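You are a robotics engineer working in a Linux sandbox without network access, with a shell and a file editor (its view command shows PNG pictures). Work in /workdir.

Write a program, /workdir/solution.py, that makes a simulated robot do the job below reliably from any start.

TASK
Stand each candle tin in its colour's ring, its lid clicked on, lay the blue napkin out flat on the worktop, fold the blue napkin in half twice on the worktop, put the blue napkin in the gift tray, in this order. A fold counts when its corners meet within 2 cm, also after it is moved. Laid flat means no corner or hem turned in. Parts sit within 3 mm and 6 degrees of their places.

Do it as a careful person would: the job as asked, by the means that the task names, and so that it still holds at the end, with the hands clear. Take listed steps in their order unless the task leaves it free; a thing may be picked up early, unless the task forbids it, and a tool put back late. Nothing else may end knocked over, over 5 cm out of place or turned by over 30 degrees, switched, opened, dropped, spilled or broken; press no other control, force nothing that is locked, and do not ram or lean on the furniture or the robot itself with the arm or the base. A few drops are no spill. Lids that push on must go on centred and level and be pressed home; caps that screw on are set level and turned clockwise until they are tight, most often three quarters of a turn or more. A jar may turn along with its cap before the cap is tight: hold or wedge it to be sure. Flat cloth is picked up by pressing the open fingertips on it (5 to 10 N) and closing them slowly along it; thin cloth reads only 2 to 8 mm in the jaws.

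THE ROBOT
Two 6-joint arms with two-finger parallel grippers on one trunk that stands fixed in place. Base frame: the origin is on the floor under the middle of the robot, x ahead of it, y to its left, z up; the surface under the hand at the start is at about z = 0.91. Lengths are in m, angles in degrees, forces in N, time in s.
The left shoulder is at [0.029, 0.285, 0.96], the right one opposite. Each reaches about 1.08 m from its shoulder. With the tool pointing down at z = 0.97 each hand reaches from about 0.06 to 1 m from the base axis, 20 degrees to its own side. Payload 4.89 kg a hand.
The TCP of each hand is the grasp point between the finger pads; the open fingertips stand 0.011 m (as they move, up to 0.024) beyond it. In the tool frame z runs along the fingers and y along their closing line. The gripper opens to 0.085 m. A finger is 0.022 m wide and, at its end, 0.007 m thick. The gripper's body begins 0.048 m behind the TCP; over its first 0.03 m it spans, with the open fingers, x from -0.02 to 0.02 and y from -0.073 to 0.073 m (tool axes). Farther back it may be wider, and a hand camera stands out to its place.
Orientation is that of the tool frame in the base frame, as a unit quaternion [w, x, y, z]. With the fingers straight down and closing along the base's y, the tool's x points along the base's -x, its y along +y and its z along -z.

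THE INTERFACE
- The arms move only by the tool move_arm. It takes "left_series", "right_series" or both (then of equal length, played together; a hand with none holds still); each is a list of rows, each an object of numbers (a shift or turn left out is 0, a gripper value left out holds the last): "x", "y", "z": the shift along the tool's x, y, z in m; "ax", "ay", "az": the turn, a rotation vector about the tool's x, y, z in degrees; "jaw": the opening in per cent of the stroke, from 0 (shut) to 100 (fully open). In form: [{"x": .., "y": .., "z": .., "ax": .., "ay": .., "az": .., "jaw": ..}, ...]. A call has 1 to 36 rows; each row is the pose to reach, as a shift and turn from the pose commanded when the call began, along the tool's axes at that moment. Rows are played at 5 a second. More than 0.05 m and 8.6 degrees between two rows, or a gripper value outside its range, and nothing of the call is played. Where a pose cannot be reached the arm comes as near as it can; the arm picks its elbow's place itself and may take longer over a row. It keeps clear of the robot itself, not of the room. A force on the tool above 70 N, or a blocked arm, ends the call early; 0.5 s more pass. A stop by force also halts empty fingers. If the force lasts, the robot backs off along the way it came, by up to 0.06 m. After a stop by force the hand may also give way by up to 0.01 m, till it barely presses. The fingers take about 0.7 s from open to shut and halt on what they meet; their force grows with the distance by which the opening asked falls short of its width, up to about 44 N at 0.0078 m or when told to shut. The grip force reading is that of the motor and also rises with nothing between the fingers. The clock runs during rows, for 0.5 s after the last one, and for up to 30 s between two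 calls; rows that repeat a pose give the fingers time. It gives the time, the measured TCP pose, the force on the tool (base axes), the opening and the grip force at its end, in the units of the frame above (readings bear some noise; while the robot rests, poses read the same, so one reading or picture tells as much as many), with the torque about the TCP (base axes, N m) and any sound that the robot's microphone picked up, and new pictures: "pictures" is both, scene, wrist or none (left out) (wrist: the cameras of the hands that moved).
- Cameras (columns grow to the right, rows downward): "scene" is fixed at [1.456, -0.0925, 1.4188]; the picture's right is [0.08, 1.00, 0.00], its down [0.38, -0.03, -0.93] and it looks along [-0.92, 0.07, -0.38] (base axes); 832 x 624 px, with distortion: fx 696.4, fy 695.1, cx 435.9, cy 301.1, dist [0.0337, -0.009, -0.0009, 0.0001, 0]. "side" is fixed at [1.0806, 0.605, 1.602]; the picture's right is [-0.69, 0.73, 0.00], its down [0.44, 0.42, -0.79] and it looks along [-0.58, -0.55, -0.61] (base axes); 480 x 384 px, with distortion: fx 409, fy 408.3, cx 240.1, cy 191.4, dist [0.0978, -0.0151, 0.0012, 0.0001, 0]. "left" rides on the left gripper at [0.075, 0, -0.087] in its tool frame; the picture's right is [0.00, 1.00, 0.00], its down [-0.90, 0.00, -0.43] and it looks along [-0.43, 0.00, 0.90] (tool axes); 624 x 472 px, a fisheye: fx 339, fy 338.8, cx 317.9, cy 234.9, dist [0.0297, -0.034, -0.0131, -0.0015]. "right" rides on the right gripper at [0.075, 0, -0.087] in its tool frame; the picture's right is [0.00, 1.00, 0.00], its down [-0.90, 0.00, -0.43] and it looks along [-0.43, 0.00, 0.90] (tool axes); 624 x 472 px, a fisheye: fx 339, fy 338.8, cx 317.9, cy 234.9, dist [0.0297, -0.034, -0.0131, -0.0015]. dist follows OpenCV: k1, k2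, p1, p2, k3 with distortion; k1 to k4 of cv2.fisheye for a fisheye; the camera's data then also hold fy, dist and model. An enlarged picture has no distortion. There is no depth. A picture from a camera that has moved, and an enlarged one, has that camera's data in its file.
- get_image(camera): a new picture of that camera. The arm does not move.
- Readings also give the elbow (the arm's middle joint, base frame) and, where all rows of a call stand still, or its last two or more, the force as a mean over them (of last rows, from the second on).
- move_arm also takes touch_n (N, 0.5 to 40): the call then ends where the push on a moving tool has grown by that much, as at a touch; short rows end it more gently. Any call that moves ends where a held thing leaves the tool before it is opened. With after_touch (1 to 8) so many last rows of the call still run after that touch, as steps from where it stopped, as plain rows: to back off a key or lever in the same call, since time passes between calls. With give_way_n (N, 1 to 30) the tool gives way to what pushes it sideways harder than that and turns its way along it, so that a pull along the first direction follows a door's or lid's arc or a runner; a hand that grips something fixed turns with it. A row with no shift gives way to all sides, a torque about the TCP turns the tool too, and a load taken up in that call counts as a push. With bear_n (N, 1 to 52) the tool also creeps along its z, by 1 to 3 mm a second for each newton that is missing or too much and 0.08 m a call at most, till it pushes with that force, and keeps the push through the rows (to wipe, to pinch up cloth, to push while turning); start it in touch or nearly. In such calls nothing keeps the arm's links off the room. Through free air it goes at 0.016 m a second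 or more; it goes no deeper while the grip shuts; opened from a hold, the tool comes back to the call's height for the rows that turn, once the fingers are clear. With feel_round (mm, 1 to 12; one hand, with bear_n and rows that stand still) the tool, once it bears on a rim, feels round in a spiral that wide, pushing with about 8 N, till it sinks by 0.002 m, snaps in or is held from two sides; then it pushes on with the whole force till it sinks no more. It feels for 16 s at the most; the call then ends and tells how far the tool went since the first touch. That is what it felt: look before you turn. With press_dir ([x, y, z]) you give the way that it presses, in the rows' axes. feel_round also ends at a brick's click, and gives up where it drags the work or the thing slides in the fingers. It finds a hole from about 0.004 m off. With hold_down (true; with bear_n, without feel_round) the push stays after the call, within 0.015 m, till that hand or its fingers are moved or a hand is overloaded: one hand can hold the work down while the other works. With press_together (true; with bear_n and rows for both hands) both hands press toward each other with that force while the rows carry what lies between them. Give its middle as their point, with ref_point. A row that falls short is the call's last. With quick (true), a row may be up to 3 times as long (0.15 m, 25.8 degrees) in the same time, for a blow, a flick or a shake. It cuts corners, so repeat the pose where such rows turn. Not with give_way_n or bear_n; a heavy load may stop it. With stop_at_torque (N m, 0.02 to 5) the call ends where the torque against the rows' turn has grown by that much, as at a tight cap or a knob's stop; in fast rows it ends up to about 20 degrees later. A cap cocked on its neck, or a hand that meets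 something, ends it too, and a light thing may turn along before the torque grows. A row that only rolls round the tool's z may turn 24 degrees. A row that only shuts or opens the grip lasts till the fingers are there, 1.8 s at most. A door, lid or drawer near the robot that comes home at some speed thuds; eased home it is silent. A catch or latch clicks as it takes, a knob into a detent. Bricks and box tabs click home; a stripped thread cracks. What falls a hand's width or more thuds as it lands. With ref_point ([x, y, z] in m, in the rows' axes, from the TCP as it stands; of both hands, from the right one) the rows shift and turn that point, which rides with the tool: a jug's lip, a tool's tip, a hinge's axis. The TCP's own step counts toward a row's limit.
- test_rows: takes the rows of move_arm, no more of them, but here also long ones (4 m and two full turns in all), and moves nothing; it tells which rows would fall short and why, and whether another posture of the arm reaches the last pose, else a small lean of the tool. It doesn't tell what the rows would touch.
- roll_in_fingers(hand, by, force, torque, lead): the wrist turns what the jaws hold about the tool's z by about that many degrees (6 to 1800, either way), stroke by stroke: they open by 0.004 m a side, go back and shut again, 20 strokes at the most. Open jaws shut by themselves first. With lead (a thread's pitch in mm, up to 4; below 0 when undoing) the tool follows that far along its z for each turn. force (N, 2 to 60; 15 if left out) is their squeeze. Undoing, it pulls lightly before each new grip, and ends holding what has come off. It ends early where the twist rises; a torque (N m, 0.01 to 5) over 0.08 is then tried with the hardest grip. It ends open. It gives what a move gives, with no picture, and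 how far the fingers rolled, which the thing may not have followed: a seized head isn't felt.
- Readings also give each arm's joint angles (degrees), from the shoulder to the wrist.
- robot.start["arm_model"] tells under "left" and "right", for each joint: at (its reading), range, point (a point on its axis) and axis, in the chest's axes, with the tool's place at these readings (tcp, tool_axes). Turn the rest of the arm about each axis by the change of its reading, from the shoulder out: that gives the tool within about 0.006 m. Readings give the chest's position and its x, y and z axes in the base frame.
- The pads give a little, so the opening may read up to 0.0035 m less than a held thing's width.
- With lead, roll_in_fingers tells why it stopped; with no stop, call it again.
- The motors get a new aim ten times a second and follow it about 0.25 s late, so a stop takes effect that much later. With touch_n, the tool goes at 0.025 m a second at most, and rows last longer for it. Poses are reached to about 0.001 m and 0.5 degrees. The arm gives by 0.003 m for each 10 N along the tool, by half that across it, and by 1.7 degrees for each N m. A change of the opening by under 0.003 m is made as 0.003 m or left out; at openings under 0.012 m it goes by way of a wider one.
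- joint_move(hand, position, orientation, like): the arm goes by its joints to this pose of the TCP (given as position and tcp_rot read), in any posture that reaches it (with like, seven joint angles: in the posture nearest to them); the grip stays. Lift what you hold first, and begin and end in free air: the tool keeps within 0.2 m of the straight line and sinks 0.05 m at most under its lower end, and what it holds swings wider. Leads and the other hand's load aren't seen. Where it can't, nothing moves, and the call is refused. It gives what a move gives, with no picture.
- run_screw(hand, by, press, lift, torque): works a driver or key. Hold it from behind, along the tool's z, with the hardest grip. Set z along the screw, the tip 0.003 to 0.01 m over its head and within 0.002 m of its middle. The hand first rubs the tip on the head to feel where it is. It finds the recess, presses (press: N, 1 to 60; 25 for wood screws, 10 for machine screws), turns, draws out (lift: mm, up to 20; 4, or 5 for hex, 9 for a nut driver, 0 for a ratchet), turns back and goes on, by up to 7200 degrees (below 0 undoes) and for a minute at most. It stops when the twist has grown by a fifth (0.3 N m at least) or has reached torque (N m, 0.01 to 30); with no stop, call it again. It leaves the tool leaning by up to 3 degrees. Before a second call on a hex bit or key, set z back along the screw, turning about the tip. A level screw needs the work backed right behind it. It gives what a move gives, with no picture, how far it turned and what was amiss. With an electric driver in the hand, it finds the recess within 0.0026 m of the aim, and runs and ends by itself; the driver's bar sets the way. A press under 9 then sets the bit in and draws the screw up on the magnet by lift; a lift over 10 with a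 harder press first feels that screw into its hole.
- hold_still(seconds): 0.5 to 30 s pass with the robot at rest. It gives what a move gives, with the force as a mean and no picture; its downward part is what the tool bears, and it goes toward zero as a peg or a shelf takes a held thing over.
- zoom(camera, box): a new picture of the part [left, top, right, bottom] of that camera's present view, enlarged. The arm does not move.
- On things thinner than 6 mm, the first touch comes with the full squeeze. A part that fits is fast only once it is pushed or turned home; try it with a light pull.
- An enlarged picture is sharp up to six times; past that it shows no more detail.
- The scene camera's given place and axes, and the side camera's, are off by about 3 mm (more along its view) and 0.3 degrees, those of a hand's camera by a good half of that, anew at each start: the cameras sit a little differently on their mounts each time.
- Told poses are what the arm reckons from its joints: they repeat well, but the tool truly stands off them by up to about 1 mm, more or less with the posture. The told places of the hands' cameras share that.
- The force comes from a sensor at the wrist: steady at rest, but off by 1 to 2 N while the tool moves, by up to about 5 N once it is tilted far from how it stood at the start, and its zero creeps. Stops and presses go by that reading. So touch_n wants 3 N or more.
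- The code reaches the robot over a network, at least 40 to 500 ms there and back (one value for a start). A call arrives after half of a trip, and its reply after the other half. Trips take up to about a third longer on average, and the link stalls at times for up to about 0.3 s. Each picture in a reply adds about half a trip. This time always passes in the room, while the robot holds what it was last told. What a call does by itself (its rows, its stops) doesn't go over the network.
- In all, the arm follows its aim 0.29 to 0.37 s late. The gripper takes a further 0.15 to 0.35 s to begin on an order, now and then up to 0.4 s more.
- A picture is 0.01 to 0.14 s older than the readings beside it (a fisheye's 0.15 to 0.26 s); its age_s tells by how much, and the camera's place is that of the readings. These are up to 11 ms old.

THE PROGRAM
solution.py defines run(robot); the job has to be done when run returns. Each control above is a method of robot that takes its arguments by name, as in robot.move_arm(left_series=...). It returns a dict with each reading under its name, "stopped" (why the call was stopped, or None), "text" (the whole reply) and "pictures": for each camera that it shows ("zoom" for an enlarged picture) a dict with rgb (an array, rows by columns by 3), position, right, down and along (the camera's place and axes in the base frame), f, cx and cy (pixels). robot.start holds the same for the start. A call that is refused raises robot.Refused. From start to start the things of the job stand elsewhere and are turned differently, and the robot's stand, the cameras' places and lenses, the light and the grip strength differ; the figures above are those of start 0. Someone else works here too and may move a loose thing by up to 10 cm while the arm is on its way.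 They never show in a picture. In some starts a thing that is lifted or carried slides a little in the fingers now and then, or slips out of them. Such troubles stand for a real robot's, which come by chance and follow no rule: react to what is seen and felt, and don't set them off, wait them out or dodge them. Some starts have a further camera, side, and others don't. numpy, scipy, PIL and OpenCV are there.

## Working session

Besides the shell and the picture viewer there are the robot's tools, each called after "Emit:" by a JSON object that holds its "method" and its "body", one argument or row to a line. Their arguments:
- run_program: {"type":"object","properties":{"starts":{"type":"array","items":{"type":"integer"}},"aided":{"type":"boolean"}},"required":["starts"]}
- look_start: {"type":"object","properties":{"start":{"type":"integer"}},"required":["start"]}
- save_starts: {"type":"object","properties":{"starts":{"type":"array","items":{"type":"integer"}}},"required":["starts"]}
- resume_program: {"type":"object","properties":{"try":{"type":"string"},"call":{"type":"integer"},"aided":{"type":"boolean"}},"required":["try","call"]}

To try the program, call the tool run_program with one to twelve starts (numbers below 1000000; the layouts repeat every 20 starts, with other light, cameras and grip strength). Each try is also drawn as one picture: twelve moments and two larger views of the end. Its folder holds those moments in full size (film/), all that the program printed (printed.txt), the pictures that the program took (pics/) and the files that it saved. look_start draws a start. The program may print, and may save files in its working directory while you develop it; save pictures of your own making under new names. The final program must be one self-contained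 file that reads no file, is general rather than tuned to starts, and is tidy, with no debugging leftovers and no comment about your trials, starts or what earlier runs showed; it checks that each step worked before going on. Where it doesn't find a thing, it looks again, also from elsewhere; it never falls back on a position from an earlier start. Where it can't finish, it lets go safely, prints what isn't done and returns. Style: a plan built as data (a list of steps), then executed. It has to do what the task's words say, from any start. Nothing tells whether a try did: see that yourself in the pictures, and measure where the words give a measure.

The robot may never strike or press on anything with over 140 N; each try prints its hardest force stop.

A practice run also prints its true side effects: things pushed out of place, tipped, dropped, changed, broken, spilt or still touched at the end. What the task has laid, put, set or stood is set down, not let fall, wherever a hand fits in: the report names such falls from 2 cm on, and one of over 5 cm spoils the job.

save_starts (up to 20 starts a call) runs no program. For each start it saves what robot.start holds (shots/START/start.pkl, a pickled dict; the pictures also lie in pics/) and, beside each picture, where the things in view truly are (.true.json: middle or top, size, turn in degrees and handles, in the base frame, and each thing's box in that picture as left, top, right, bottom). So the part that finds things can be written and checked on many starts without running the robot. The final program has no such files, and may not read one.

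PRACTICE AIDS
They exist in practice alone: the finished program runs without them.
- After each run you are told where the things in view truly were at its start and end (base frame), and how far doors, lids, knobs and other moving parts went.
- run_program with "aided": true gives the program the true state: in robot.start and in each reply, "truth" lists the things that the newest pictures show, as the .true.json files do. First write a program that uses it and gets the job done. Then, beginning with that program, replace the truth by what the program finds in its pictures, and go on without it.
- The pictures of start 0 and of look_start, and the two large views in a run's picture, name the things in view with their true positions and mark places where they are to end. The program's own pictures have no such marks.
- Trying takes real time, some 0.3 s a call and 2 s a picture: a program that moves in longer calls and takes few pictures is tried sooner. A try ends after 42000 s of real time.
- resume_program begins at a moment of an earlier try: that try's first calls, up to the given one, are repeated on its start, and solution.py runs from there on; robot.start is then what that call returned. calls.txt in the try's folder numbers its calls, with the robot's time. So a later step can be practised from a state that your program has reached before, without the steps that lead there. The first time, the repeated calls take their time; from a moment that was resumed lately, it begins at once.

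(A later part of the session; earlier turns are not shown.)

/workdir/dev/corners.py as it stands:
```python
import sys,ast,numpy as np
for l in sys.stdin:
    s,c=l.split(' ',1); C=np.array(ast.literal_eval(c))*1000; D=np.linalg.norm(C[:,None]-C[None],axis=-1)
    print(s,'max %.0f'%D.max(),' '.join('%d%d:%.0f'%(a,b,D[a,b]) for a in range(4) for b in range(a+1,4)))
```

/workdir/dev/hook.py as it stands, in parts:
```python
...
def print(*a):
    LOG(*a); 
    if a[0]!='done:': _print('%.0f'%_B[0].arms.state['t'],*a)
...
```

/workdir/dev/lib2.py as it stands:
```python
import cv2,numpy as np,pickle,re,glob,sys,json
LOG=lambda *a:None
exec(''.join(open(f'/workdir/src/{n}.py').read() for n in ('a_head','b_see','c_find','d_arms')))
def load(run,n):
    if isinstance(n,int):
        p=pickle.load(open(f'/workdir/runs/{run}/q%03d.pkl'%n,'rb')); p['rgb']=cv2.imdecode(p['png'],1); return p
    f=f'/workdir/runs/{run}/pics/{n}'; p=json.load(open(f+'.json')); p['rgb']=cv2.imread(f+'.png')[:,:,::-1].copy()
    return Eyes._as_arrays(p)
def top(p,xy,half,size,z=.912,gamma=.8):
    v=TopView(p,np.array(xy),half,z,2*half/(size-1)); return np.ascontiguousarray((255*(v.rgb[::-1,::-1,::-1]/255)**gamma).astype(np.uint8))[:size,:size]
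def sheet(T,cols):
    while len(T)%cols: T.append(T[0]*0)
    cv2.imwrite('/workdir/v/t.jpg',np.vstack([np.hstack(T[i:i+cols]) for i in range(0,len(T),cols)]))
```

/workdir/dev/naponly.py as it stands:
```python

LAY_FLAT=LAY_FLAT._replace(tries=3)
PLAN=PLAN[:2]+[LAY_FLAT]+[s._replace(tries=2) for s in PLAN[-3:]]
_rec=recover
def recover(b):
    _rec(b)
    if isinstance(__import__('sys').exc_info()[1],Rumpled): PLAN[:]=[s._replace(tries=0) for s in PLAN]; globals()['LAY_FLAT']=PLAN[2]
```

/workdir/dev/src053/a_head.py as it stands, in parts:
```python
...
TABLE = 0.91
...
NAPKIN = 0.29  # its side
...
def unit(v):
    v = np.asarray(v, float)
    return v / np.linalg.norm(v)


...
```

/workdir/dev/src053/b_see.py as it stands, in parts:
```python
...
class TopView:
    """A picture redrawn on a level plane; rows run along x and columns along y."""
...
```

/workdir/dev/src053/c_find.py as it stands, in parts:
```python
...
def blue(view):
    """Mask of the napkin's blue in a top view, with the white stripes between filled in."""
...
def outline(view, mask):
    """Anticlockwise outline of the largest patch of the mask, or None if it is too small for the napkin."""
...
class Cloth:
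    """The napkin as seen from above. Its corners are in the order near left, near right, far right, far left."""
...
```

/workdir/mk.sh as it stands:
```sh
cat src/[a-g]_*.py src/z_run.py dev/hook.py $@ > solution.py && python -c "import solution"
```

Emit:
{"method": "run_program", "body": {
  "starts": [1091,1072,1073,1075,1076,1077,1078,1079,1080,1107]
}}

```text
start 1091: the program ran to its end; ended at 635 s after 302 calls; force stops 0; side effects: none; picture: runs/053_start1091/film.png
truly, at the start (base frame, m): candle tin middle [0.468, -0.319, 0.927], turned 105.0 degrees; candle tin middle [0.428, -0.458, 0.927], turned 81.0 degrees; candle tin middle [0.65, -0.268, 0.927], turned -97.0 degrees; candle tin middle [0.585, -0.436, 0.927], turned 41.0 degrees; tin lid middle [0.422, -0.549, 0.916], turned -92.0 degrees; tin lid middle [0.459, -0.627, 0.916], turned -83.0 degrees; tin lid middle [0.575, -0.546, 0.916], turned -88.0 degrees; tin lid middle [0.578, -0.624, 0.916], turned 165.0 degrees; blue napkin middle [0.518, -0.104, 0.927], its own corners [[0.544, -0.044, 0.911], [0.589, -0.129, 0.911], [0.486, -0.196, 0.911], [0.417, 0.0, 0.911]], 35% lying open; worktop top [0.75, -0.03, 0.91], turned -90.0 degrees; gift tray top [0.505, 0.214, 0.914], turned -90.0 degrees; gift tray middle [0.505, 0.29, 0.922], turned -90.0 degrees; scallop shell middle [0.676, 0.166, 0.919], turned -134.0 degrees; whelk shell middle [0.66, 0.222, 0.923], turned 64.0 degrees; cockle shell middle [0.66, 0.272, 0.921], turned -74.0 degrees; whelk shell middle [0.735, 0.175, 0.926], turned 69.0 degrees
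truly, at the end (base frame, m): candle tin middle [0.553, 0.423, 0.932], turned 104.0 degrees; candle tin middle [0.553, 0.35, 0.932], turned 81.0 degrees; candle tin middle [0.459, 0.423, 0.932], turned -98.0 degrees; candle tin middle [0.459, 0.351, 0.932], turned 41.0 degrees; tin lid middle [0.459, 0.423, 0.945], turned -81.0 degrees; tin lid middle [0.553, 0.35, 0.945], turned -80.0 degrees; tin lid middle [0.553, 0.423, 0.945], turned -37.0 degrees; tin lid middle [0.459, 0.351, 0.945], turned 166.0 degrees; blue napkin middle [0.502, 0.211, 0.918], its own corners [[0.433, 0.139, 0.916], [0.436, 0.141, 0.924], [0.431, 0.142, 0.92], [0.436, 0.138, 0.916]], 26% lying open; worktop top [0.75, -0.03, 0.91], turned -90.0 degrees; gift tray top [0.505, 0.214, 0.914], turned -90.0 degrees; gift tray middle [0.505, 0.29, 0.922], turned -90.0 degrees; whelk shell middle [0.66, 0.222, 0.923], turned 64.0 degrees; cockle shell middle [0.66, 0.272, 0.921], turned -74.0 degrees; scallop shell middle [0.676, 0.166, 0.919], turned -134.0 degrees; scallop shell middle [0.668, 0.338, 0.92], turned -86.0 degrees
truly, parts that move: kitchen scale tare button slides from 0 (shut) to 2 (open) mm: -0 at the start, -0 to -0 on the way, -0 at the end; top linen drawer unit drawer slides from 0 (shut) to 475 (open) mm: -0 at the start, -0 to -0 on the way, -0 at the end
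done: the gift tray found
done: the right camera calibrated
done: the teal tin stood in its ring
done: the orange tin stood in its ring
done: the purple tin stood in its ring
done: the pink tin stood in its ring
done: the lid clicked onto the teal tin
done: the lid clicked onto the orange tin
done: the lid clicked onto the purple tin
done: the lid clicked onto the pink tin
trouble with "the napkin laid out flat": the fingers did not take the cloth
done: the napkin laid out flat
done: the napkin folded once
done: the napkin folded twice
done: the napkin put in the tray

start 1072: the program ran to its end; ended at 669 s after 325 calls; force stops 0; side effects: none; picture: runs/053_start1072/film.png
truly, at the start (base frame, m): candle tin middle [0.573, -0.284, 0.927], turned -104.0 degrees; candle tin middle [0.565, -0.378, 0.927], turned 134.0 degrees; candle tin middle [0.541, -0.488, 0.927], turned -23.0 degrees; candle tin middle [0.653, -0.337, 0.927], turned 3.0 degrees; tin lid middle [0.621, -0.485, 0.916], turned -97.0 degrees; tin lid middle [0.59, -0.574, 0.916], turned -89.0 degrees; tin lid middle [0.725, -0.436, 0.916], turned -168.0 degrees; tin lid middle [0.687, -0.585, 0.916], turned -119.0 degrees; blue napkin middle [0.707, -0.094, 0.929], its own corners [[0.732, -0.063, 0.911], [0.777, -0.111, 0.911], [0.655, -0.191, 0.911], [0.609, -0.011, 0.911]], 29% lying open; worktop top [0.9, 0.02, 0.91], turned -90.0 degrees; gift tray top [0.655, 0.264, 0.914], turned -90.0 degrees; gift tray middle [0.655, 0.34, 0.922], turned -90.0 degrees
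truly, at the end (base frame, m): candle tin middle [0.703, 0.474, 0.932], turned -103.0 degrees; candle tin middle [0.704, 0.401, 0.932], turned 134.0 degrees; candle tin middle [0.608, 0.474, 0.932], turned -18.0 degrees; candle tin middle [0.61, 0.402, 0.932], turned 3.0 degrees; tin lid middle [0.608, 0.474, 0.945], turned -98.0 degrees; tin lid middle [0.61, 0.402, 0.945], turned -89.0 degrees; tin lid middle [0.703, 0.474, 0.945], turned -168.0 degrees; tin lid middle [0.704, 0.401, 0.945], turned -119.0 degrees; blue napkin middle [0.655, 0.262, 0.918], its own corners [[0.584, 0.193, 0.916], [0.585, 0.191, 0.919], [0.583, 0.194, 0.918], [0.583, 0.195, 0.916]], 26% lying open; worktop top [0.9, 0.02, 0.91], turned -90.0 degrees; gift tray top [0.656, 0.264, 0.914], turned -90.0 degrees; gift tray middle [0.656, 0.34, 0.922], turned -90.0 degrees; whelk shell middle [0.811, 0.272, 0.923], turned 64.0 degrees; cockle shell middle [0.81, 0.322, 0.921], turned -74.0 degrees; scallop shell middle [0.826, 0.216, 0.919], turned -134.0 degrees; scallop shell middle [0.818, 0.388, 0.92], turned -86.0 degrees
truly, parts that move: kitchen scale tare button slides from 0 (shut) to 2 (open) mm: -0 at the start, -0 to -0 on the way, -0 at the end; top linen drawer unit drawer slides from 0 (shut) to 475 (open) mm: -0 at the start, -0 to -0 on the way, -0 at the end
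done: the gift tray found
done: the right camera calibrated
done: the teal tin stood in its ring
trouble with "the orange tin stood in its ring": the fingers did not close on it
done: the orange tin stood in its ring
done: the purple tin stood in its ring
done: the pink tin stood in its ring
done: the lid clicked onto the teal tin
done: the lid clicked onto the orange tin
done: the lid clicked onto the purple tin
done: the lid clicked onto the pink tin
done: the napkin laid out flat
done: the napkin folded once
done: the napkin folded twice
done: the napkin put in the tray

start 1073: the program ran to its end; ended at 606 s after 289 calls; force stops 0; side effects: none; picture: runs/053_start1073/film.png
truly, at the start (base frame, m): candle tin middle [0.532, -0.223, 0.927], turned -34.0 degrees; candle tin middle [0.53, -0.393, 0.927], turned -121.0 degrees; candle tin middle [0.678, -0.313, 0.927], turned -17.0 degrees; candle tin middle [0.616, -0.407, 0.927], turned 96.0 degrees; tin lid middle [0.532, -0.476, 0.916], turned -83.0 degrees; tin lid middle [0.545, -0.552, 0.916], turned -89.0 degrees; tin lid middle [0.66, -0.495, 0.916], turned -85.0 degrees; tin lid middle [0.661, -0.585, 0.916], turned -75.0 degrees; blue napkin middle [0.601, -0.052, 0.928], its own corners [[0.647, -0.01, 0.911], [0.673, -0.11, 0.911], [0.554, -0.129, 0.911], [0.525, 0.077, 0.911]], 32% lying open; worktop top [0.85, 0.02, 0.91], turned -90.0 degrees; gift tray top [0.605, 0.264, 0.914], turned -90.0 degrees
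truly, at the end (base frame, m): candle tin middle [0.654, 0.472, 0.932], turned -34.0 degrees; candle tin middle [0.654, 0.401, 0.932], turned -78.0 degrees; candle tin middle [0.56, 0.473, 0.932], turned -17.0 degrees; candle tin middle [0.56, 0.401, 0.932], turned 97.0 degrees; tin lid middle [0.654, 0.472, 0.945], turned -43.0 degrees; tin lid middle [0.56, 0.401, 0.945], turned -89.0 degrees; tin lid middle [0.56, 0.473, 0.945], turned -119.0 degrees; tin lid middle [0.654, 0.401, 0.945], turned -78.0 degrees; blue napkin middle [0.602, 0.256, 0.918], its own corners [[0.529, 0.189, 0.916], [0.532, 0.188, 0.923], [0.527, 0.19, 0.917], [0.53, 0.192, 0.917]], 27% lying open; worktop top [0.85, 0.02, 0.91], turned -90.0 degrees; gift tray top [0.606, 0.264, 0.914], turned -90.0 degrees; gift tray middle [0.606, 0.34, 0.922], turned -90.0 degrees; whelk shell middle [0.76, 0.272, 0.923], turned 64.0 degrees; cockle shell middle [0.76, 0.322, 0.921], turned -74.0 degrees; scallop shell middle [0.776, 0.216, 0.919], turned -134.0 degrees; scallop shell middle [0.768, 0.388, 0.92], turned -86.0 degrees
truly, parts that move: kitchen scale tare button slides from 0 (shut) to 2 (open) mm: -0 at the start, -0 to -0 on the way, -0 at the end; top linen drawer unit drawer slides from 0 (shut) to 475 (open) mm: -0 at the start, -0 to -0 on the way, -0 at the end
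done: the gift tray found
done: the right camera calibrated
done: the teal tin stood in its ring
done: the orange tin stood in its ring
done: the purple tin stood in its ring
done: the pink tin stood in its ring
done: the lid clicked onto the teal tin
done: the lid clicked onto the orange tin
done: the lid clicked onto the purple tin
done: the lid clicked onto the pink tin
done: the napkin laid out flat
done: the napkin folded once
done: the napkin folded twice
done: the napkin put in the tray

start 1075: the program ran to its end; ended at 655 s after 316 calls; force stops 0; side effects: none; picture: runs/053_start1075/film.png
truly, at the start (base frame, m): candle tin middle [0.56, -0.25, 0.927], turned -133.0 degrees; candle tin middle [0.634, -0.405, 0.927], turned -99.0 degrees; candle tin middle [0.74, -0.277, 0.927], turned -9.0 degrees; candle tin middle [0.73, -0.366, 0.927], turned 71.0 degrees; tin lid middle [0.607, -0.485, 0.916], turned -90.0 degrees; tin lid middle [0.586, -0.586, 0.916], turned -148.0 degrees; tin lid middle [0.683, -0.482, 0.916], turned -98.0 degrees; tin lid middle [0.641, -0.246, 0.916], turned 177.0 degrees; blue napkin middle [0.684, -0.038, 0.928], its own corners [[0.714, -0.006, 0.911], [0.756, -0.083, 0.911], [0.629, -0.103, 0.91], [0.597, 0.058, 0.911]], 30% lying open; worktop top [0.9, 0.02, 0.91], turned -90.0 degrees; gift tray top [0.655, 0.264, 0.914], turned -90.0 degrees; tea towel middle [0.89, -0.425, 0.913], its own corners [[0.776, -0.592, 0.911], [0.781, -0.59, 0.913], [0.78, -0.583, 0.914], [0.78, -0.579, 0.916]], 27% lying open; top linen drawer unit drawer middle [0.742, -0.355, 0.776], slid to -0.0 (shut 0.0, open 0.475); gift tray middle [0.655, 0.34, 0.922], turned -90.0 degrees
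truly, at the end (base frame, m): candle tin middle [0.703, 0.472, 0.932], turned -94.0 degrees; candle tin middle [0.703, 0.401, 0.932], turned -137.0 degrees; candle tin middle [0.609, 0.474, 0.932], turned -8.0 degrees; candle tin middle [0.609, 0.401, 0.932], turned 71.0 degrees; tin lid middle [0.609, 0.401, 0.945], turned -90.0 degrees; tin lid middle [0.703, 0.401, 0.945], turned -148.0 degrees; tin lid middle [0.609, 0.474, 0.945], turned -99.0 degrees; tin lid middle [0.703, 0.472, 0.945], turned 177.0 degrees; blue napkin middle [0.653, 0.26, 0.918], its own corners [[0.582, 0.193, 0.916], [0.582, 0.189, 0.923], [0.581, 0.191, 0.916], [0.585, 0.192, 0.916]], 26% lying open; worktop top [0.9, 0.02, 0.91], turned -90.0 degrees; gift tray top [0.656, 0.264, 0.914], turned -90.0 degrees; gift tray middle [0.656, 0.34, 0.922], turned -90.0 degrees; whelk shell middle [0.81, 0.272, 0.923], turned 64.0 degrees; cockle shell middle [0.81, 0.322, 0.921], turned -74.0 degrees; scallop shell middle [0.826, 0.216, 0.919], turned -134.0 degrees; scallop shell middle [0.818, 0.388, 0.92], turned -86.0 degrees
truly, parts that move: top linen drawer unit drawer slides from 0 (shut) to 475 (open) mm: -0 at the start, -0 to -0 on the way, -0 at the end; kitchen scale tare button slides from 0 (shut) to 2 (open) mm: -0 at the start, -0 to -0 on the way, -0 at the end
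done: the gift tray found
done: the right camera calibrated
done: the teal tin stood in its ring
done: the orange tin stood in its ring
done: the purple tin stood in its ring
trouble with "the pink tin stood in its ring": the fingers did not close on it
done: the pink tin stood in its ring
done: the lid clicked onto the teal tin
done: the lid clicked onto the orange tin
done: the lid clicked onto the purple tin
done: the lid clicked onto the pink tin
trouble with "the napkin laid out flat": it does not lie flat yet
done: the napkin laid out flat
done: the napkin folded once
done: the napkin folded twice
done: the napkin put in the tray

start 1076: the program ran to its end; ended at 627 s after 285 calls; force stops 0; side effects: none; picture: runs/053_start1076/film.png
truly, at the start (base frame, m): candle tin middle [0.512, -0.118, 0.927], turned -114.0 degrees; candle tin middle [0.539, -0.227, 0.927], turned -40.0 degrees; candle tin middle [0.691, -0.073, 0.927], turned -83.0 degrees; candle tin middle [0.596, -0.106, 0.927], turned -37.0 degrees; tin lid middle [0.519, -0.334, 0.916], turned 34.0 degrees; tin lid middle [0.502, -0.449, 0.916], turned -20.0 degrees; tin lid middle [0.655, -0.234, 0.916], turned 178.0 degrees; tin lid middle [0.634, -0.341, 0.916], turned -40.0 degrees; blue napkin middle [0.621, 0.135, 0.927], its own corners [[0.676, 0.171, 0.911], [0.67, 0.097, 0.911], [0.554, 0.078, 0.91], [0.576, 0.273, 0.911]], 30% lying open; worktop top [0.85, 0.17, 0.91], turned -90.0 degrees; gift tray top [0.605, 0.414, 0.914], turned -90.0 degrees; gift tray middle [0.605, 0.49, 0.922], turned -90.0 degrees; whelk shell middle [0.76, 0.422, 0.923], turned 64.0 degrees; cockle shell middle [0.76, 0.472, 0.921], turned -74.0 degrees; scallop shell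 middle [0.776, 0.366, 0.919], turned -134.0 degrees; scallop shell middle [0.768, 0.538, 0.92], turned -86.0 degrees
truly, at the end (base frame, m): candle tin middle [0.652, 0.623, 0.932], turned -124.0 degrees; candle tin middle [0.652, 0.551, 0.932], turned -41.0 degrees; candle tin middle [0.559, 0.623, 0.932], turned -82.0 degrees; candle tin middle [0.558, 0.551, 0.932], turned -37.0 degrees; tin lid middle [0.559, 0.623, 0.945], turned 34.0 degrees; tin lid middle [0.652, 0.551, 0.945], turned -20.0 degrees; tin lid middle [0.652, 0.623, 0.945], turned 178.0 degrees; tin lid middle [0.558, 0.551, 0.945], turned -40.0 degrees; blue napkin middle [0.602, 0.409, 0.918], its own corners [[0.529, 0.342, 0.916], [0.537, 0.338, 0.925], [0.529, 0.342, 0.928], [0.532, 0.342, 0.917]], 26% lying open; worktop top [0.85, 0.17, 0.91], turned -90.0 degrees; gift tray top [0.605, 0.414, 0.914], turned -90.0 degrees; gift tray middle [0.605, 0.49, 0.922], turned -90.0 degrees; whelk shell middle [0.76, 0.422, 0.923], turned 64.0 degrees; cockle shell middle [0.76, 0.472, 0.921], turned -74.0 degrees; scallop shell middle [0.776, 0.366, 0.919], turned -134.0 degrees; scallop shell middle [0.768, 0.538, 0.92], turned -86.0 degrees
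truly, parts that move: kitchen scale tare button slides from 0 (shut) to 2 (open) mm: -0 at the start, -0 to -0 on the way, -0 at the end; top linen drawer unit drawer slides from 0 (shut) to 475 (open) mm: -0 at the start, -0 to -0 on the way, -0 at the end
done: the gift tray found
done: the right camera calibrated
done: the teal tin stood in its ring
done: the orange tin stood in its ring
done: the purple tin stood in its ring
done: the pink tin stood in its ring
done: the lid clicked onto the teal tin
done: the lid clicked onto the orange tin
done: the lid clicked onto the purple tin
trouble with "the lid clicked onto the pink tin": the fingers did not close on it
done: the lid clicked onto the pink tin
done: the napkin laid out flat
done: the napkin folded once
done: the napkin folded twice
done: the napkin put in the tray

start 1077: the program ran to its end; ended at 666 s after 294 calls; force stops 0; side effects: none; picture: runs/053_start1077/film.png
truly, at the start (base frame, m): candle tin middle [0.469, -0.283, 0.927], turned -70.0 degrees; candle tin middle [0.547, -0.292, 0.927], turned 92.0 degrees; candle tin middle [0.637, -0.415, 0.927], turned 79.0 degrees; candle tin middle [0.614, -0.178, 0.927], turned 101.0 degrees; tin lid middle [0.5, -0.185, 0.916], turned 158.0 degrees; tin lid middle [0.583, -0.553, 0.916], turned -19.0 degrees; tin lid middle [0.543, -0.41, 0.916], turned -25.0 degrees; tin lid middle [0.637, -0.318, 0.916], turned -86.0 degrees; blue napkin middle [0.576, 0.012, 0.927], its own corners [[0.615, 0.032, 0.911], [0.647, -0.049, 0.911], [0.52, -0.062, 0.911], [0.527, 0.127, 0.911]], 32% lying open; worktop top [0.8, 0.07, 0.91], turned -90.0 degrees; gift tray top [0.555, 0.314, 0.914], turned -90.0 degrees; gift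 tray middle [0.555, 0.39, 0.922], turned -90.0 degrees; whelk shell middle [0.711, 0.322, 0.923], turned 64.0 degrees; scallop shell middle [0.726, 0.266, 0.919], turned -134.0 degrees; cockle shell middle [0.71, 0.372, 0.921], turned -74.0 degrees; whelk shell middle [0.785, 0.275, 0.926], turned 69.0 degrees
truly, at the end (base frame, m): candle tin middle [0.603, 0.523, 0.932], turned -21.0 degrees; candle tin middle [0.603, 0.452, 0.932], turned 95.0 degrees; candle tin middle [0.51, 0.523, 0.932], turned 80.0 degrees; candle tin middle [0.51, 0.451, 0.932], turned 102.0 degrees; tin lid middle [0.603, 0.523, 0.945], turned 158.0 degrees; tin lid middle [0.603, 0.452, 0.945], turned 5.0 degrees; tin lid middle [0.51, 0.451, 0.945], turned -25.0 degrees; tin lid middle [0.51, 0.523, 0.945], turned -86.0 degrees; blue napkin middle [0.553, 0.31, 0.918], its own corners [[0.483, 0.239, 0.916], [0.482, 0.24, 0.921], [0.479, 0.242, 0.92], [0.485, 0.24, 0.917]], 26% lying open; worktop top [0.8, 0.07, 0.91], turned -90.0 degrees; gift tray top [0.556, 0.314, 0.914], turned -90.0 degrees; gift tray middle [0.556, 0.39, 0.922], turned -90.0 degrees; whelk shell middle [0.711, 0.322, 0.923], turned 64.0 degrees; cockle shell middle [0.71, 0.372, 0.921], turned -74.0 degrees; scallop shell middle [0.726, 0.266, 0.919], turned -134.0 degrees; scallop shell middle [0.718, 0.438, 0.92], turned -86.0 degrees
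truly, parts that move: kitchen scale tare button slides from 0 (shut) to 2 (open) mm: -0 at the start, -0 to -0 on the way, -0 at the end; top linen drawer unit drawer slides from 0 (shut) to 475 (open) mm: -0 at the start, -0 to -0 on the way, -0 at the end
done: the gift tray found
done: the right camera calibrated
done: the teal tin stood in its ring
done: the orange tin stood in its ring
done: the purple tin stood in its ring
done: the pink tin stood in its ring
done: the lid clicked onto the teal tin
done: the lid clicked onto the orange tin
done: the lid clicked onto the purple tin
trouble with "the lid clicked onto the pink tin": stopped in row 6 (right hand): the held thing left the tool
done: the lid clicked onto the pink tin
done: the napkin laid out flat
done: the napkin folded once
done: the napkin folded twice
done: the napkin put in the tray

start 1078: the program ran to its end; ended at 534 s after 272 calls; force stops 0; side effects: none; picture: runs/053_start1078/film.png
truly, at the start (base frame, m): candle tin middle [0.478, -0.135, 0.927], turned 152.0 degrees; candle tin middle [0.493, -0.224, 0.927], turned -65.0 degrees; candle tin middle [0.59, -0.089, 0.927], turned 176.0 degrees; candle tin middle [0.637, -0.246, 0.927], turned -158.0 degrees; tin lid middle [0.475, -0.359, 0.916], turned 3.0 degrees; tin lid middle [0.497, -0.45, 0.916], turned -20.0 degrees; tin lid middle [0.579, -0.353, 0.916], turned -89.0 degrees; tin lid middle [0.618, -0.438, 0.916], turned 161.0 degrees; blue napkin middle [0.61, 0.111, 0.928], its own corners [[0.612, 0.16, 0.92], [0.683, 0.104, 0.911], [0.598, -0.003, 0.911], [0.475, 0.168, 0.911]], 32% lying open; worktop top [0.8, 0.17, 0.91], turned -90.0 degrees; gift tray top [0.555, 0.414, 0.914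], turned -90.0 degrees; gift tray middle [0.555, 0.49, 0.922], turned -90.0 degrees; scallop shell middle [0.726, 0.366, 0.919], turned -134.0 degrees; whelk shell middle [0.711, 0.422, 0.923], turned 64.0 degrees; cockle shell middle [0.71, 0.472, 0.921], turned -74.0 degrees; whelk shell middle [0.785, 0.375, 0.926], turned 69.0 degrees
truly, at the end (base frame, m): candle tin middle [0.604, 0.623, 0.932], turned 152.0 degrees; candle tin middle [0.604, 0.551, 0.932], turned -65.0 degrees; candle tin middle [0.51, 0.623, 0.932], turned 171.0 degrees; candle tin middle [0.51, 0.551, 0.932], turned -158.0 degrees; tin lid middle [0.51, 0.623, 0.946], turned 24.0 degrees; tin lid middle [0.604, 0.551, 0.945], turned -20.0 degrees; tin lid middle [0.604, 0.623, 0.945], turned -67.0 degrees; tin lid middle [0.51, 0.551, 0.946], turned 160.0 degrees; blue napkin middle [0.553, 0.41, 0.918], its own corners [[0.478, 0.345, 0.916], [0.486, 0.342, 0.922], [0.481, 0.345, 0.922], [0.481, 0.347, 0.917]], 27% lying open; worktop top [0.8, 0.17, 0.91], turned -90.0 degrees; gift tray top [0.556, 0.414, 0.914], turned -90.0 degrees; gift tray middle [0.556, 0.49, 0.922], turned -90.0 degrees; whelk shell middle [0.711, 0.422, 0.923], turned 64.0 degrees; cockle shell middle [0.71, 0.472, 0.921], turned -74.0 degrees; scallop shell middle [0.726, 0.366, 0.919], turned -134.0 degrees; scallop shell middle [0.718, 0.538, 0.92], turned -86.0 degrees
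truly, parts that move: kitchen scale tare button slides from 0 (shut) to 2 (open) mm: -0 at the start, -0 to -0 on the way, -0 at the end; top linen drawer unit drawer slides from 0 (shut) to 475 (open) mm: -0 at the start, -0 to -0 on the way, -0 at the end; right glassware cupboard door turns from 0 (shut) to 94 (open) degrees: 0 at the start, 0 to 0 on the way, 0 at the end; second linen drawer unit drawer slides from 0 (shut) to 475 (open) mm: 0 at the start, 0 to 0 on the way, 0 at the end
done: the gift tray found
done: the right camera calibrated
done: the teal tin stood in its ring
done: the orange tin stood in its ring
done: the purple tin stood in its ring
done: the pink tin stood in its ring
trouble with "the lid clicked onto the teal tin": stopped in row 9 (right hand): the held thing left the tool
done: the lid clicked onto the teal tin
done: the lid clicked onto the orange tin
done: the lid clicked onto the purple tin
done: the lid clicked onto the pink tin
done: the napkin laid out flat
done: the napkin folded once
done: the napkin folded twice
done: the napkin put in the tray

start 1079: the program ran to its end; ended at 602 s after 292 calls; force stops 0; side effects: none; picture: runs/053_start1079/film.png
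truly, at the start (base frame, m): candle tin middle [0.569, -0.309, 0.927], turned -178.0 degrees; candle tin middle [0.541, -0.434, 0.927], turned -96.0 degrees; candle tin middle [0.724, -0.304, 0.927], turned -64.0 degrees; candle tin middle [0.717, -0.416, 0.927], turned 18.0 degrees; tin lid middle [0.568, -0.537, 0.916], turned 83.0 degrees; tin lid middle [0.583, -0.625, 0.916], turned -85.0 degrees; tin lid middle [0.673, -0.508, 0.916], turned -71.0 degrees; tin lid middle [0.709, -0.614, 0.916], turned 73.0 degrees; blue napkin middle [0.697, -0.095, 0.927], its own corners [[0.728, -0.058, 0.911], [0.755, -0.146, 0.911], [0.646, -0.198, 0.911], [0.58, -0.008, 0.911]], 30% lying open; worktop top [0.9, -0.03, 0.91], turned -90.0 degrees; gift tray top [0.655, 0.214, 0.914], turned -90.0 degrees
truly, at the end (base frame, m): candle tin middle [0.704, 0.423, 0.932], turned -178.0 degrees; candle tin middle [0.702, 0.351, 0.932], turned -97.0 degrees; candle tin middle [0.609, 0.423, 0.932], turned -64.0 degrees; candle tin middle [0.609, 0.351, 0.932], turned 18.0 degrees; tin lid middle [0.609, 0.423, 0.945], turned 102.0 degrees; tin lid middle [0.702, 0.351, 0.945], turned -84.0 degrees; tin lid middle [0.704, 0.423, 0.945], turned -71.0 degrees; tin lid middle [0.609, 0.351, 0.945], turned 72.0 degrees; blue napkin middle [0.648, 0.212, 0.918], its own corners [[0.576, 0.144, 0.916], [0.578, 0.143, 0.923], [0.574, 0.145, 0.92], [0.578, 0.145, 0.917]], 26% lying open; worktop top [0.9, -0.03, 0.91], turned -90.0 degrees; gift tray top [0.655, 0.214, 0.914], turned -90.0 degrees; gift tray middle [0.656, 0.29, 0.922], turned -90.0 degrees; whelk shell middle [0.81, 0.222, 0.923], turned 64.0 degrees; cockle shell middle [0.81, 0.272, 0.921], turned -74.0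 degrees; scallop shell middle [0.826, 0.166, 0.919], turned -134.0 degrees; scallop shell middle [0.818, 0.338, 0.92], turned -86.0 degrees
truly, parts that move: kitchen scale tare button slides from 0 (shut) to 2 (open) mm: -0 at the start, -0 to -0 on the way, -0 at the end; top linen drawer unit drawer slides from 0 (shut) to 475 (open) mm: -0 at the start, -0 to -0 on the way, -0 at the end
done: the gift tray found
done: the right camera calibrated
done: the teal tin stood in its ring
done: the orange tin stood in its ring
done: the purple tin stood in its ring
done: the pink tin stood in its ring
done: the lid clicked onto the teal tin
done: the lid clicked onto the orange tin
done: the lid clicked onto the purple tin
done: the lid clicked onto the pink tin
done: the napkin laid out flat
done: the napkin folded once
done: the napkin folded twice
done: the napkin put in the tray

start 1080: the program ran to its end; ended at 547 s after 272 calls; force stops 0; side effects: none; picture: runs/053_start1080/film.png
truly, at the start (base frame, m): candle tin middle [0.53, -0.453, 0.927], turned -87.0 degrees; candle tin middle [0.504, -0.334, 0.927], turned 94.0 degrees; candle tin middle [0.674, -0.12, 0.927], turned -10.0 degrees; candle tin middle [0.695, -0.254, 0.927], turned 95.0 degrees; tin lid middle [0.529, -0.182, 0.916], turned -97.0 degrees; tin lid middle [0.582, -0.378, 0.916], turned -171.0 degrees; tin lid middle [0.614, -0.256, 0.916], turned -176.0 degrees; tin lid middle [0.674, -0.404, 0.916], turned 171.0 degrees; blue napkin middle [0.613, 0.075, 0.928], its own corners [[0.638, 0.116, 0.911], [0.683, 0.031, 0.911], [0.551, -0.025, 0.911], [0.521, 0.184, 0.911]], 30% lying open; worktop top [0.85, 0.12, 0.91], turned -90.0 degrees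; gift tray top [0.605, 0.364, 0.914], turned -90.0 degrees; gift tray middle [0.605, 0.44, 0.922], turned -90.0 degrees; scallop shell middle [0.776, 0.316, 0.919], turned -134.0 degrees; whelk shell middle [0.76, 0.372, 0.923], turned 64.0 degrees; cockle shell middle [0.76, 0.422, 0.921], turned -74.0 degrees; tea towel middle [0.84, -0.325, 0.913], its own corners [[0.726, -0.492, 0.911], [0.731, -0.49, 0.913], [0.73, -0.483, 0.914], [0.73, -0.479, 0.916]], 27% lying open
truly, at the end (base frame, m): candle tin middle [0.653, 0.574, 0.932], turned -87.0 degrees; candle tin middle [0.653, 0.501, 0.932], turned 95.0 degrees; candle tin middle [0.559, 0.573, 0.932], turned -11.0 degrees; candle tin middle [0.559, 0.502, 0.932], turned 96.0 degrees; tin lid middle [0.653, 0.574, 0.945], turned -97.0 degrees; tin lid middle [0.559, 0.502, 0.945], turned -171.0 degrees; tin lid middle [0.559, 0.573, 0.945], turned -176.0 degrees; tin lid middle [0.653, 0.501, 0.945], turned 170.0 degrees; blue napkin middle [0.605, 0.361, 0.918], its own corners [[0.533, 0.291, 0.916], [0.535, 0.291, 0.92], [0.533, 0.293, 0.919], [0.535, 0.292, 0.917]], 25% lying open; worktop top [0.85, 0.12, 0.91], turned -90.0 degrees; gift tray top [0.605, 0.364, 0.914], turned -90.0 degrees; gift tray middle [0.605, 0.44, 0.922], turned -90.0 degrees; whelk shell middle [0.76, 0.372, 0.923], turned 64.0 degrees; cockle shell middle [0.76, 0.422, 0.921], turned -74.0 degrees; scallop shell middle [0.776, 0.316, 0.919], turned -134.0 degrees; scallop shell middle [0.768, 0.488, 0.92], turned -86.0 degrees
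truly, parts that move: kitchen scale tare button slides from 0 (shut) to 2 (open) mm: -0 at the start, -0 to -0 on the way, -0 at the end; top linen drawer unit drawer slides from 0 (shut) to 475 (open) mm: -0 at the start, -0 to -0 on the way, -0 at the end
done: the gift tray found
done: the right camera calibrated
done: the teal tin stood in its ring
done: the orange tin stood in its ring
done: the purple tin stood in its ring
done: the pink tin stood in its ring
done: the lid clicked onto the teal tin
done: the lid clicked onto the orange tin
done: the lid clicked onto the purple tin
done: the lid clicked onto the pink tin
done: the napkin laid out flat
done: the napkin folded once
done: the napkin folded twice
done: the napkin put in the tray

start 1107: the program ran to its end; ended at 685 s after 319 calls; force stops 0; side effects: none; picture: runs/053_start1107/film.png
truly, at the start (base frame, m): candle tin middle [0.502, -0.166, 0.927], turned 44.0 degrees; candle tin middle [0.541, -0.283, 0.927], turned 179.0 degrees; candle tin middle [0.683, -0.152, 0.927], turned -151.0 degrees; candle tin middle [0.665, -0.25, 0.927], turned -171.0 degrees; tin lid middle [0.535, -0.359, 0.916], turned -86.0 degrees; tin lid middle [0.51, -0.497, 0.916], turned -85.0 degrees; tin lid middle [0.681, -0.368, 0.916], turned -55.0 degrees; tin lid middle [0.588, -0.487, 0.916], turned -79.0 degrees; blue napkin middle [0.624, 0.022, 0.924], its own corners [[0.65, 0.06, 0.911], [0.703, -0.018, 0.911], [0.595, -0.079, 0.911], [0.525, 0.096, 0.911]], 33% lying open; worktop top [0.85, 0.12, 0.91], turned -90.0 degrees; gift tray top [0.605, 0.364, 0.914], turned -90.0 degrees; gift tray middle [0.605, 0.44, 0.922], turned -90.0 degrees; scallop shell middle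 [0.776, 0.316, 0.919], turned -134.0 degrees; whelk shell middle [0.76, 0.372, 0.923], turned 64.0 degrees; cockle shell middle [0.76, 0.422, 0.921], turned -74.0 degrees; whelk shell middle [0.835, 0.325, 0.926], turned 69.0 degrees
truly, at the end (base frame, m): candle tin middle [0.654, 0.572, 0.932], turned 44.0 degrees; candle tin middle [0.654, 0.501, 0.932], turned -131.0 degrees; candle tin middle [0.559, 0.572, 0.932], turned -150.0 degrees; candle tin middle [0.558, 0.501, 0.932], turned -148.0 degrees; tin lid middle [0.654, 0.572, 0.945], turned -85.0 degrees; tin lid middle [0.654, 0.501, 0.945], turned -84.0 degrees; tin lid middle [0.559, 0.572, 0.945], turned -56.0 degrees; tin lid middle [0.558, 0.501, 0.945], turned -79.0 degrees; blue napkin middle [0.602, 0.358, 0.918], its own corners [[0.53, 0.289, 0.916], [0.532, 0.29, 0.923], [0.531, 0.293, 0.922], [0.545, 0.305, 0.916]], 26% lying open; worktop top [0.85, 0.12, 0.91], turned -90.0 degrees; gift tray top [0.605, 0.364, 0.914], turned -90.0 degrees; gift tray middle [0.605, 0.44, 0.922], turned -90.0 degrees; whelk shell middle [0.76, 0.372, 0.923], turned 64.0 degrees; cockle shell middle [0.76, 0.422, 0.921], turned -74.0 degrees; scallop shell middle [0.776, 0.316, 0.919], turned -134.0 degrees; scallop shell middle [0.768, 0.488, 0.92], turned -86.0 degrees
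truly, parts that move: kitchen scale tare button slides from 0 (shut) to 2 (open) mm: -0 at the start, -0 to -0 on the way, -0 at the end; top linen drawer unit drawer slides from 0 (shut) to 475 (open) mm: -0 at the start, -0 to -0 on the way, -0 at the end
done: the gift tray found
done: the right camera calibrated
done: the teal tin stood in its ring
done: the orange tin stood in its ring
done: the purple tin stood in its ring
done: the pink tin stood in its ring
done: the lid clicked onto the teal tin
done: the lid clicked onto the orange tin
done: the lid clicked onto the purple tin
done: the lid clicked onto the pink tin
trouble with "the napkin laid out flat": it does not lie flat yet
done: the napkin laid out flat
done: the napkin folded once
done: the napkin folded twice
done: the napkin put in the tray
```

```bash
cd /workdir && cat > dev/end053.txt <<'EOF'
1091 [[0.433, 0.139, 0.916], [0.436, 0.141, 0.924], [0.431, 0.142, 0.92], [0.436, 0.138, 0.916]]
1072 [[0.584, 0.193, 0.916], [0.585, 0.191, 0.919], [0.583, 0.194, 0.918], [0.583, 0.195, 0.916]]
1073 [[0.529, 0.189, 0.916], [0.532, 0.188, 0.923], [0.527, 0.19, 0.917], [0.53, 0.192, 0.917]]
1075 [[0.582, 0.193, 0.916], [0.582, 0.189, 0.923], [0.581, 0.191, 0.916], [0.585, 0.192, 0.916]]
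1076 [[0.529, 0.342, 0.916], [0.537, 0.338, 0.925], [0.529, 0.342, 0.928], [0.532, 0.342, 0.917]]
1077 [[0.483, 0.239, 0.916], [0.482, 0.24, 0.921], [0.479, 0.242, 0.92], [0.485, 0.24, 0.917]]
1078 [[0.478, 0.345, 0.916], [0.486, 0.342, 0.922], [0.481, 0.345, 0.922], [0.481, 0.347, 0.917]]
1079 [[0.576, 0.144, 0.916], [0.578, 0.143, 0.923], [0.574, 0.145, 0.92], [0.578, 0.145, 0.917]]
1080 [[0.533, 0.291, 0.916], [0.535, 0.291, 0.92], [0.533, 0.293, 0.919], [0.535, 0.292, 0.917]]
1107 [[0.53, 0.289, 0.916], [0.532, 0.29, 0.923], [0.531, 0.293, 0.922], [0.545, 0.305, 0.916]]
EOF
python dev/corners.py < dev/end053.txt | cut -c1-12 | tr '\n' ';'
cat > dev/t_e7.py <<'EOF'
exec(open('/workdir/dev/lib2.py').read())
import os
T=[]
for run in ('053_start1107','049_start1067','050_start1087'):
    F=[os.path.basename(f)[:-5] for f in sorted(glob.glob(f'runs/{run}/pics/*left.json'))]; R=[]
    for n in F:
        if int(n[:3])<200: continue
        p=load(run,n); v=TopView(p,np.array([.62,.06]),.3,TABLE+.002); m=blue(v)*(v.xy[...,0]>.4); pts=outline(v,m)
        if pts is None: continue
        c=Cloth(v,m,pts)
        if c.area<.8*NAPKIN**2: continue
        print(run[9:],n,np.round(c.sides*1000),np.round(c.blunt*1000,1),round(c.area/NAPKIN**2,3)); R=[top(p,c.corners[k],.035,210) for k in range(4)]+[top(p,c.centre,.18,210)]
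    T+=R
sheet(T,5)
EOF
python dev/t_e7.py
```

```text
1091 max 9 0;1072 max 5 0;1073 max 8 0;1075 max 8 0;1076 max 13 ;1077 max 7 0;1078 max 10 ;1079 max 7 0;1080 max 4 0;1107 max 22 ;1107 270_left [279. 240. 275. 252.] [1.8 1.  1.  3.5] 0.813
1107 279_left [284. 284. 275. 289.] [10.3  2.5  1.2  3.5] 0.944
1107 291_left [284. 283. 275. 291.] [11.   2.9  0.9  3.6] 0.944
1107 295_left [284. 283. 275. 292.] [11.   3.3  1.1  3.9] 0.944
1107 309_left [284. 257. 278. 266.] [5.3 5.  1.2 3.8] 0.858
1107 318_left [283. 284. 279. 288.] [3.3 2.7 1.  4.4] 0.954
1067 279_left [269. 263. 280. 277.] [2.2 2.4 0.4 4.5] 0.865
1067 288_left [279. 288. 279. 291.] [1.4 4.4 0.2 4.9] 0.957
1067 302_left [283. 261. 282. 269.] [6.4 3.8 0.4 3.8] 0.867
1067 311_left [285. 289. 283. 293.] [4.7 3.  0.3 4.3] 0.973
1087 280_left [277. 239. 280. 265.] [4.4 7.  2.  4.5] 0.809
1087 289_left [285. 285. 282. 288.] [4.  4.5 1.7 5. ] 0.956
1087 303_left [286. 261. 284. 241.] [2.3 3.  1.4 3.4] 0.832
1087 312_left [288. 284. 284. 285.] [6.  3.7 1.4 2.5] 0.964
```

View /workdir/v/t.jpg

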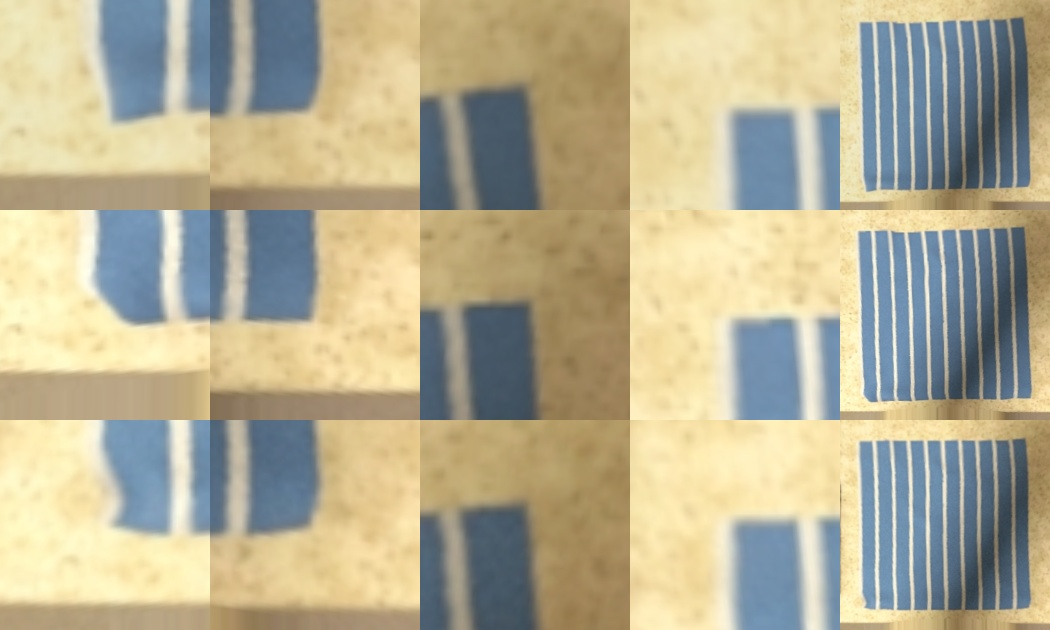

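```bash
cd /workdir && sed -n '/^def find_hem/,/^def stripe_turn\|^def find_end/p' src/c_find.py | head -48; cat > dev/t_e7.py <<'EOF'
exec(open('/workdir/dev/lib2.py').read())
import os
T=[]
for run,c3 in (('053_start1107',(.525,.096)),('049_start1067',(.525,.096)),('053_start1091',(.417,0)),('053_start1072',(.609,-.011)),('053_start1075',(.597,.058)),('053_start1078',(.475,.168))):
    n=[os.path.basename(f)[:-5] for f in sorted(glob.glob(f'runs/{run}/pics/*left.json')) if int(os.path.basename(f)[:3])>200][0]
    p=load(run,n); im=top(p,c3,.05,200); cv2.circle(im,(100,100),3,(0,0,255),-1); T.append(im)
sheet(T,6)
EOF
python dev/t_e7.py
```

```text
def find_hem(view, mask, facing):
    """The two ends of the longest stretch of the outline that the stripes run into.
    Of two such stretches, the one facing the given way is preferred."""
    points = outline(view, morphed(view, mask, cv2.MORPH_CLOSE, 0.06))
    arc = np.append(0, np.cumsum(np.linalg.norm(np.diff(points, axis=0), axis=1)))
    steps = np.arange(0, arc[-1], 0.002)
    line = np.interp(steps, arc, points @ [1, 1j])
    n, field = len(line), stripe_field(view, mask)

    def chord(back, on):
        way = np.roll(line, -on) - np.roll(line, back)
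        return way / np.abs(way)

    def plane(z):
        return np.stack([z.real, z.imag], -1)

    inward = 1j * chord(3, 3)
    stripes = view.value(field, plane(line + 0.008 * inward))
    crossing = np.append(0, np.cumsum(np.tile((stripes * inward.conj() ** 2).real, 3))) * 0.002
    bend = np.minimum(np.angle(chord(0, 15) / chord(15, 0)), 1.7)
    first, length = np.mgrid[n:2 * n, 35:min(150, int(0.42 * n))]
    last = first + length
    beside = crossing[first] - crossing[first - 15] + crossing[last + 15] - crossing[last]
    score = crossing[last] - crossing[first] - beside + 0.03 * (bend[first % n] + bend[last % n]) + 0.0007 * length
    score += 0.25 * (1j * (line[first % n] - line[last % n]) * complex(*facing).conjugate()).real
    corners = []
    for i, way in ((first.flat[score.argmax()] % n, 1), (last.flat[score.argmax()] % n, -1)):
        ahead, behind = chord(0, 12)[i], -chord(12, 0)[i]
        middle = ahead * np.exp(0.5j * (np.angle(behind / ahead) % (2 * np.pi)))
        near = line[np.arange(i - 6, i + 7) % n]
        tip = near[np.argmin((near / middle).real)]
        corners.append(Corner(*map(plane, (tip, middle * 1j ** (-way / 2), middle * 1j ** (way / 2)))))
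    return corners


def sharp_corner(points, before, corner, after):
    """Where the two edges of the outline that run up to a corner would meet."""
    normals, offsets = [], []
    for neighbour in (before, after):
        way = unit(neighbour - corner + 1e-9)
        run, aside = (points - corner) @ way, (points - corner) @ turned(way, 90)
        edge = points[(run > 0.025) & (run < 0.08) & (np.abs(aside) < 0.025)]
        if len(edge) < 10:
            return corner
        normals.append(np.linalg.svd(edge - edge.mean(0))[2][1])
        offsets.append(normals[-1] @ edge.mean(0))
    meeting = np.linalg.lstsq(normals, offsets, rcond=None)[0]
    return meeting if apart(meeting, corner) < 0.035 else corner
```

View /workdir/v/t.jpg

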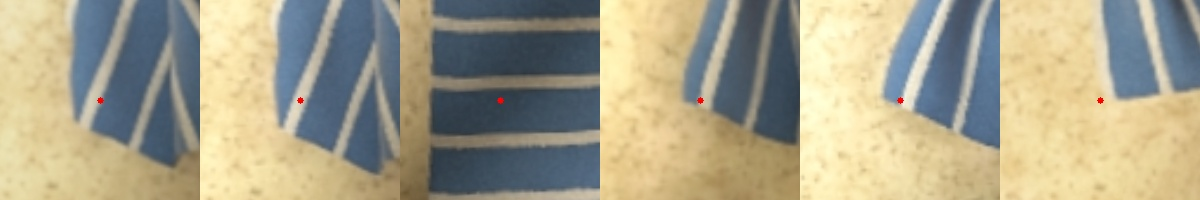

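```bash
cd /workdir
cat > dev/k5.py <<'EOF'
_fh=find_hem
def find_hem(view,mask,facing):
    C=sorted(_fh(view,mask,facing),key=lambda c:-c.xy[1])
    if facing==(0,0): C[0]=C[0]._replace(xy=C[0].xy+.028*unit(C[0].along+unit(C[1].xy-C[0].xy)))
    return C
EOF
./mk.sh dev/naponly.py dev/k5.py
```

```text
(no output)
```

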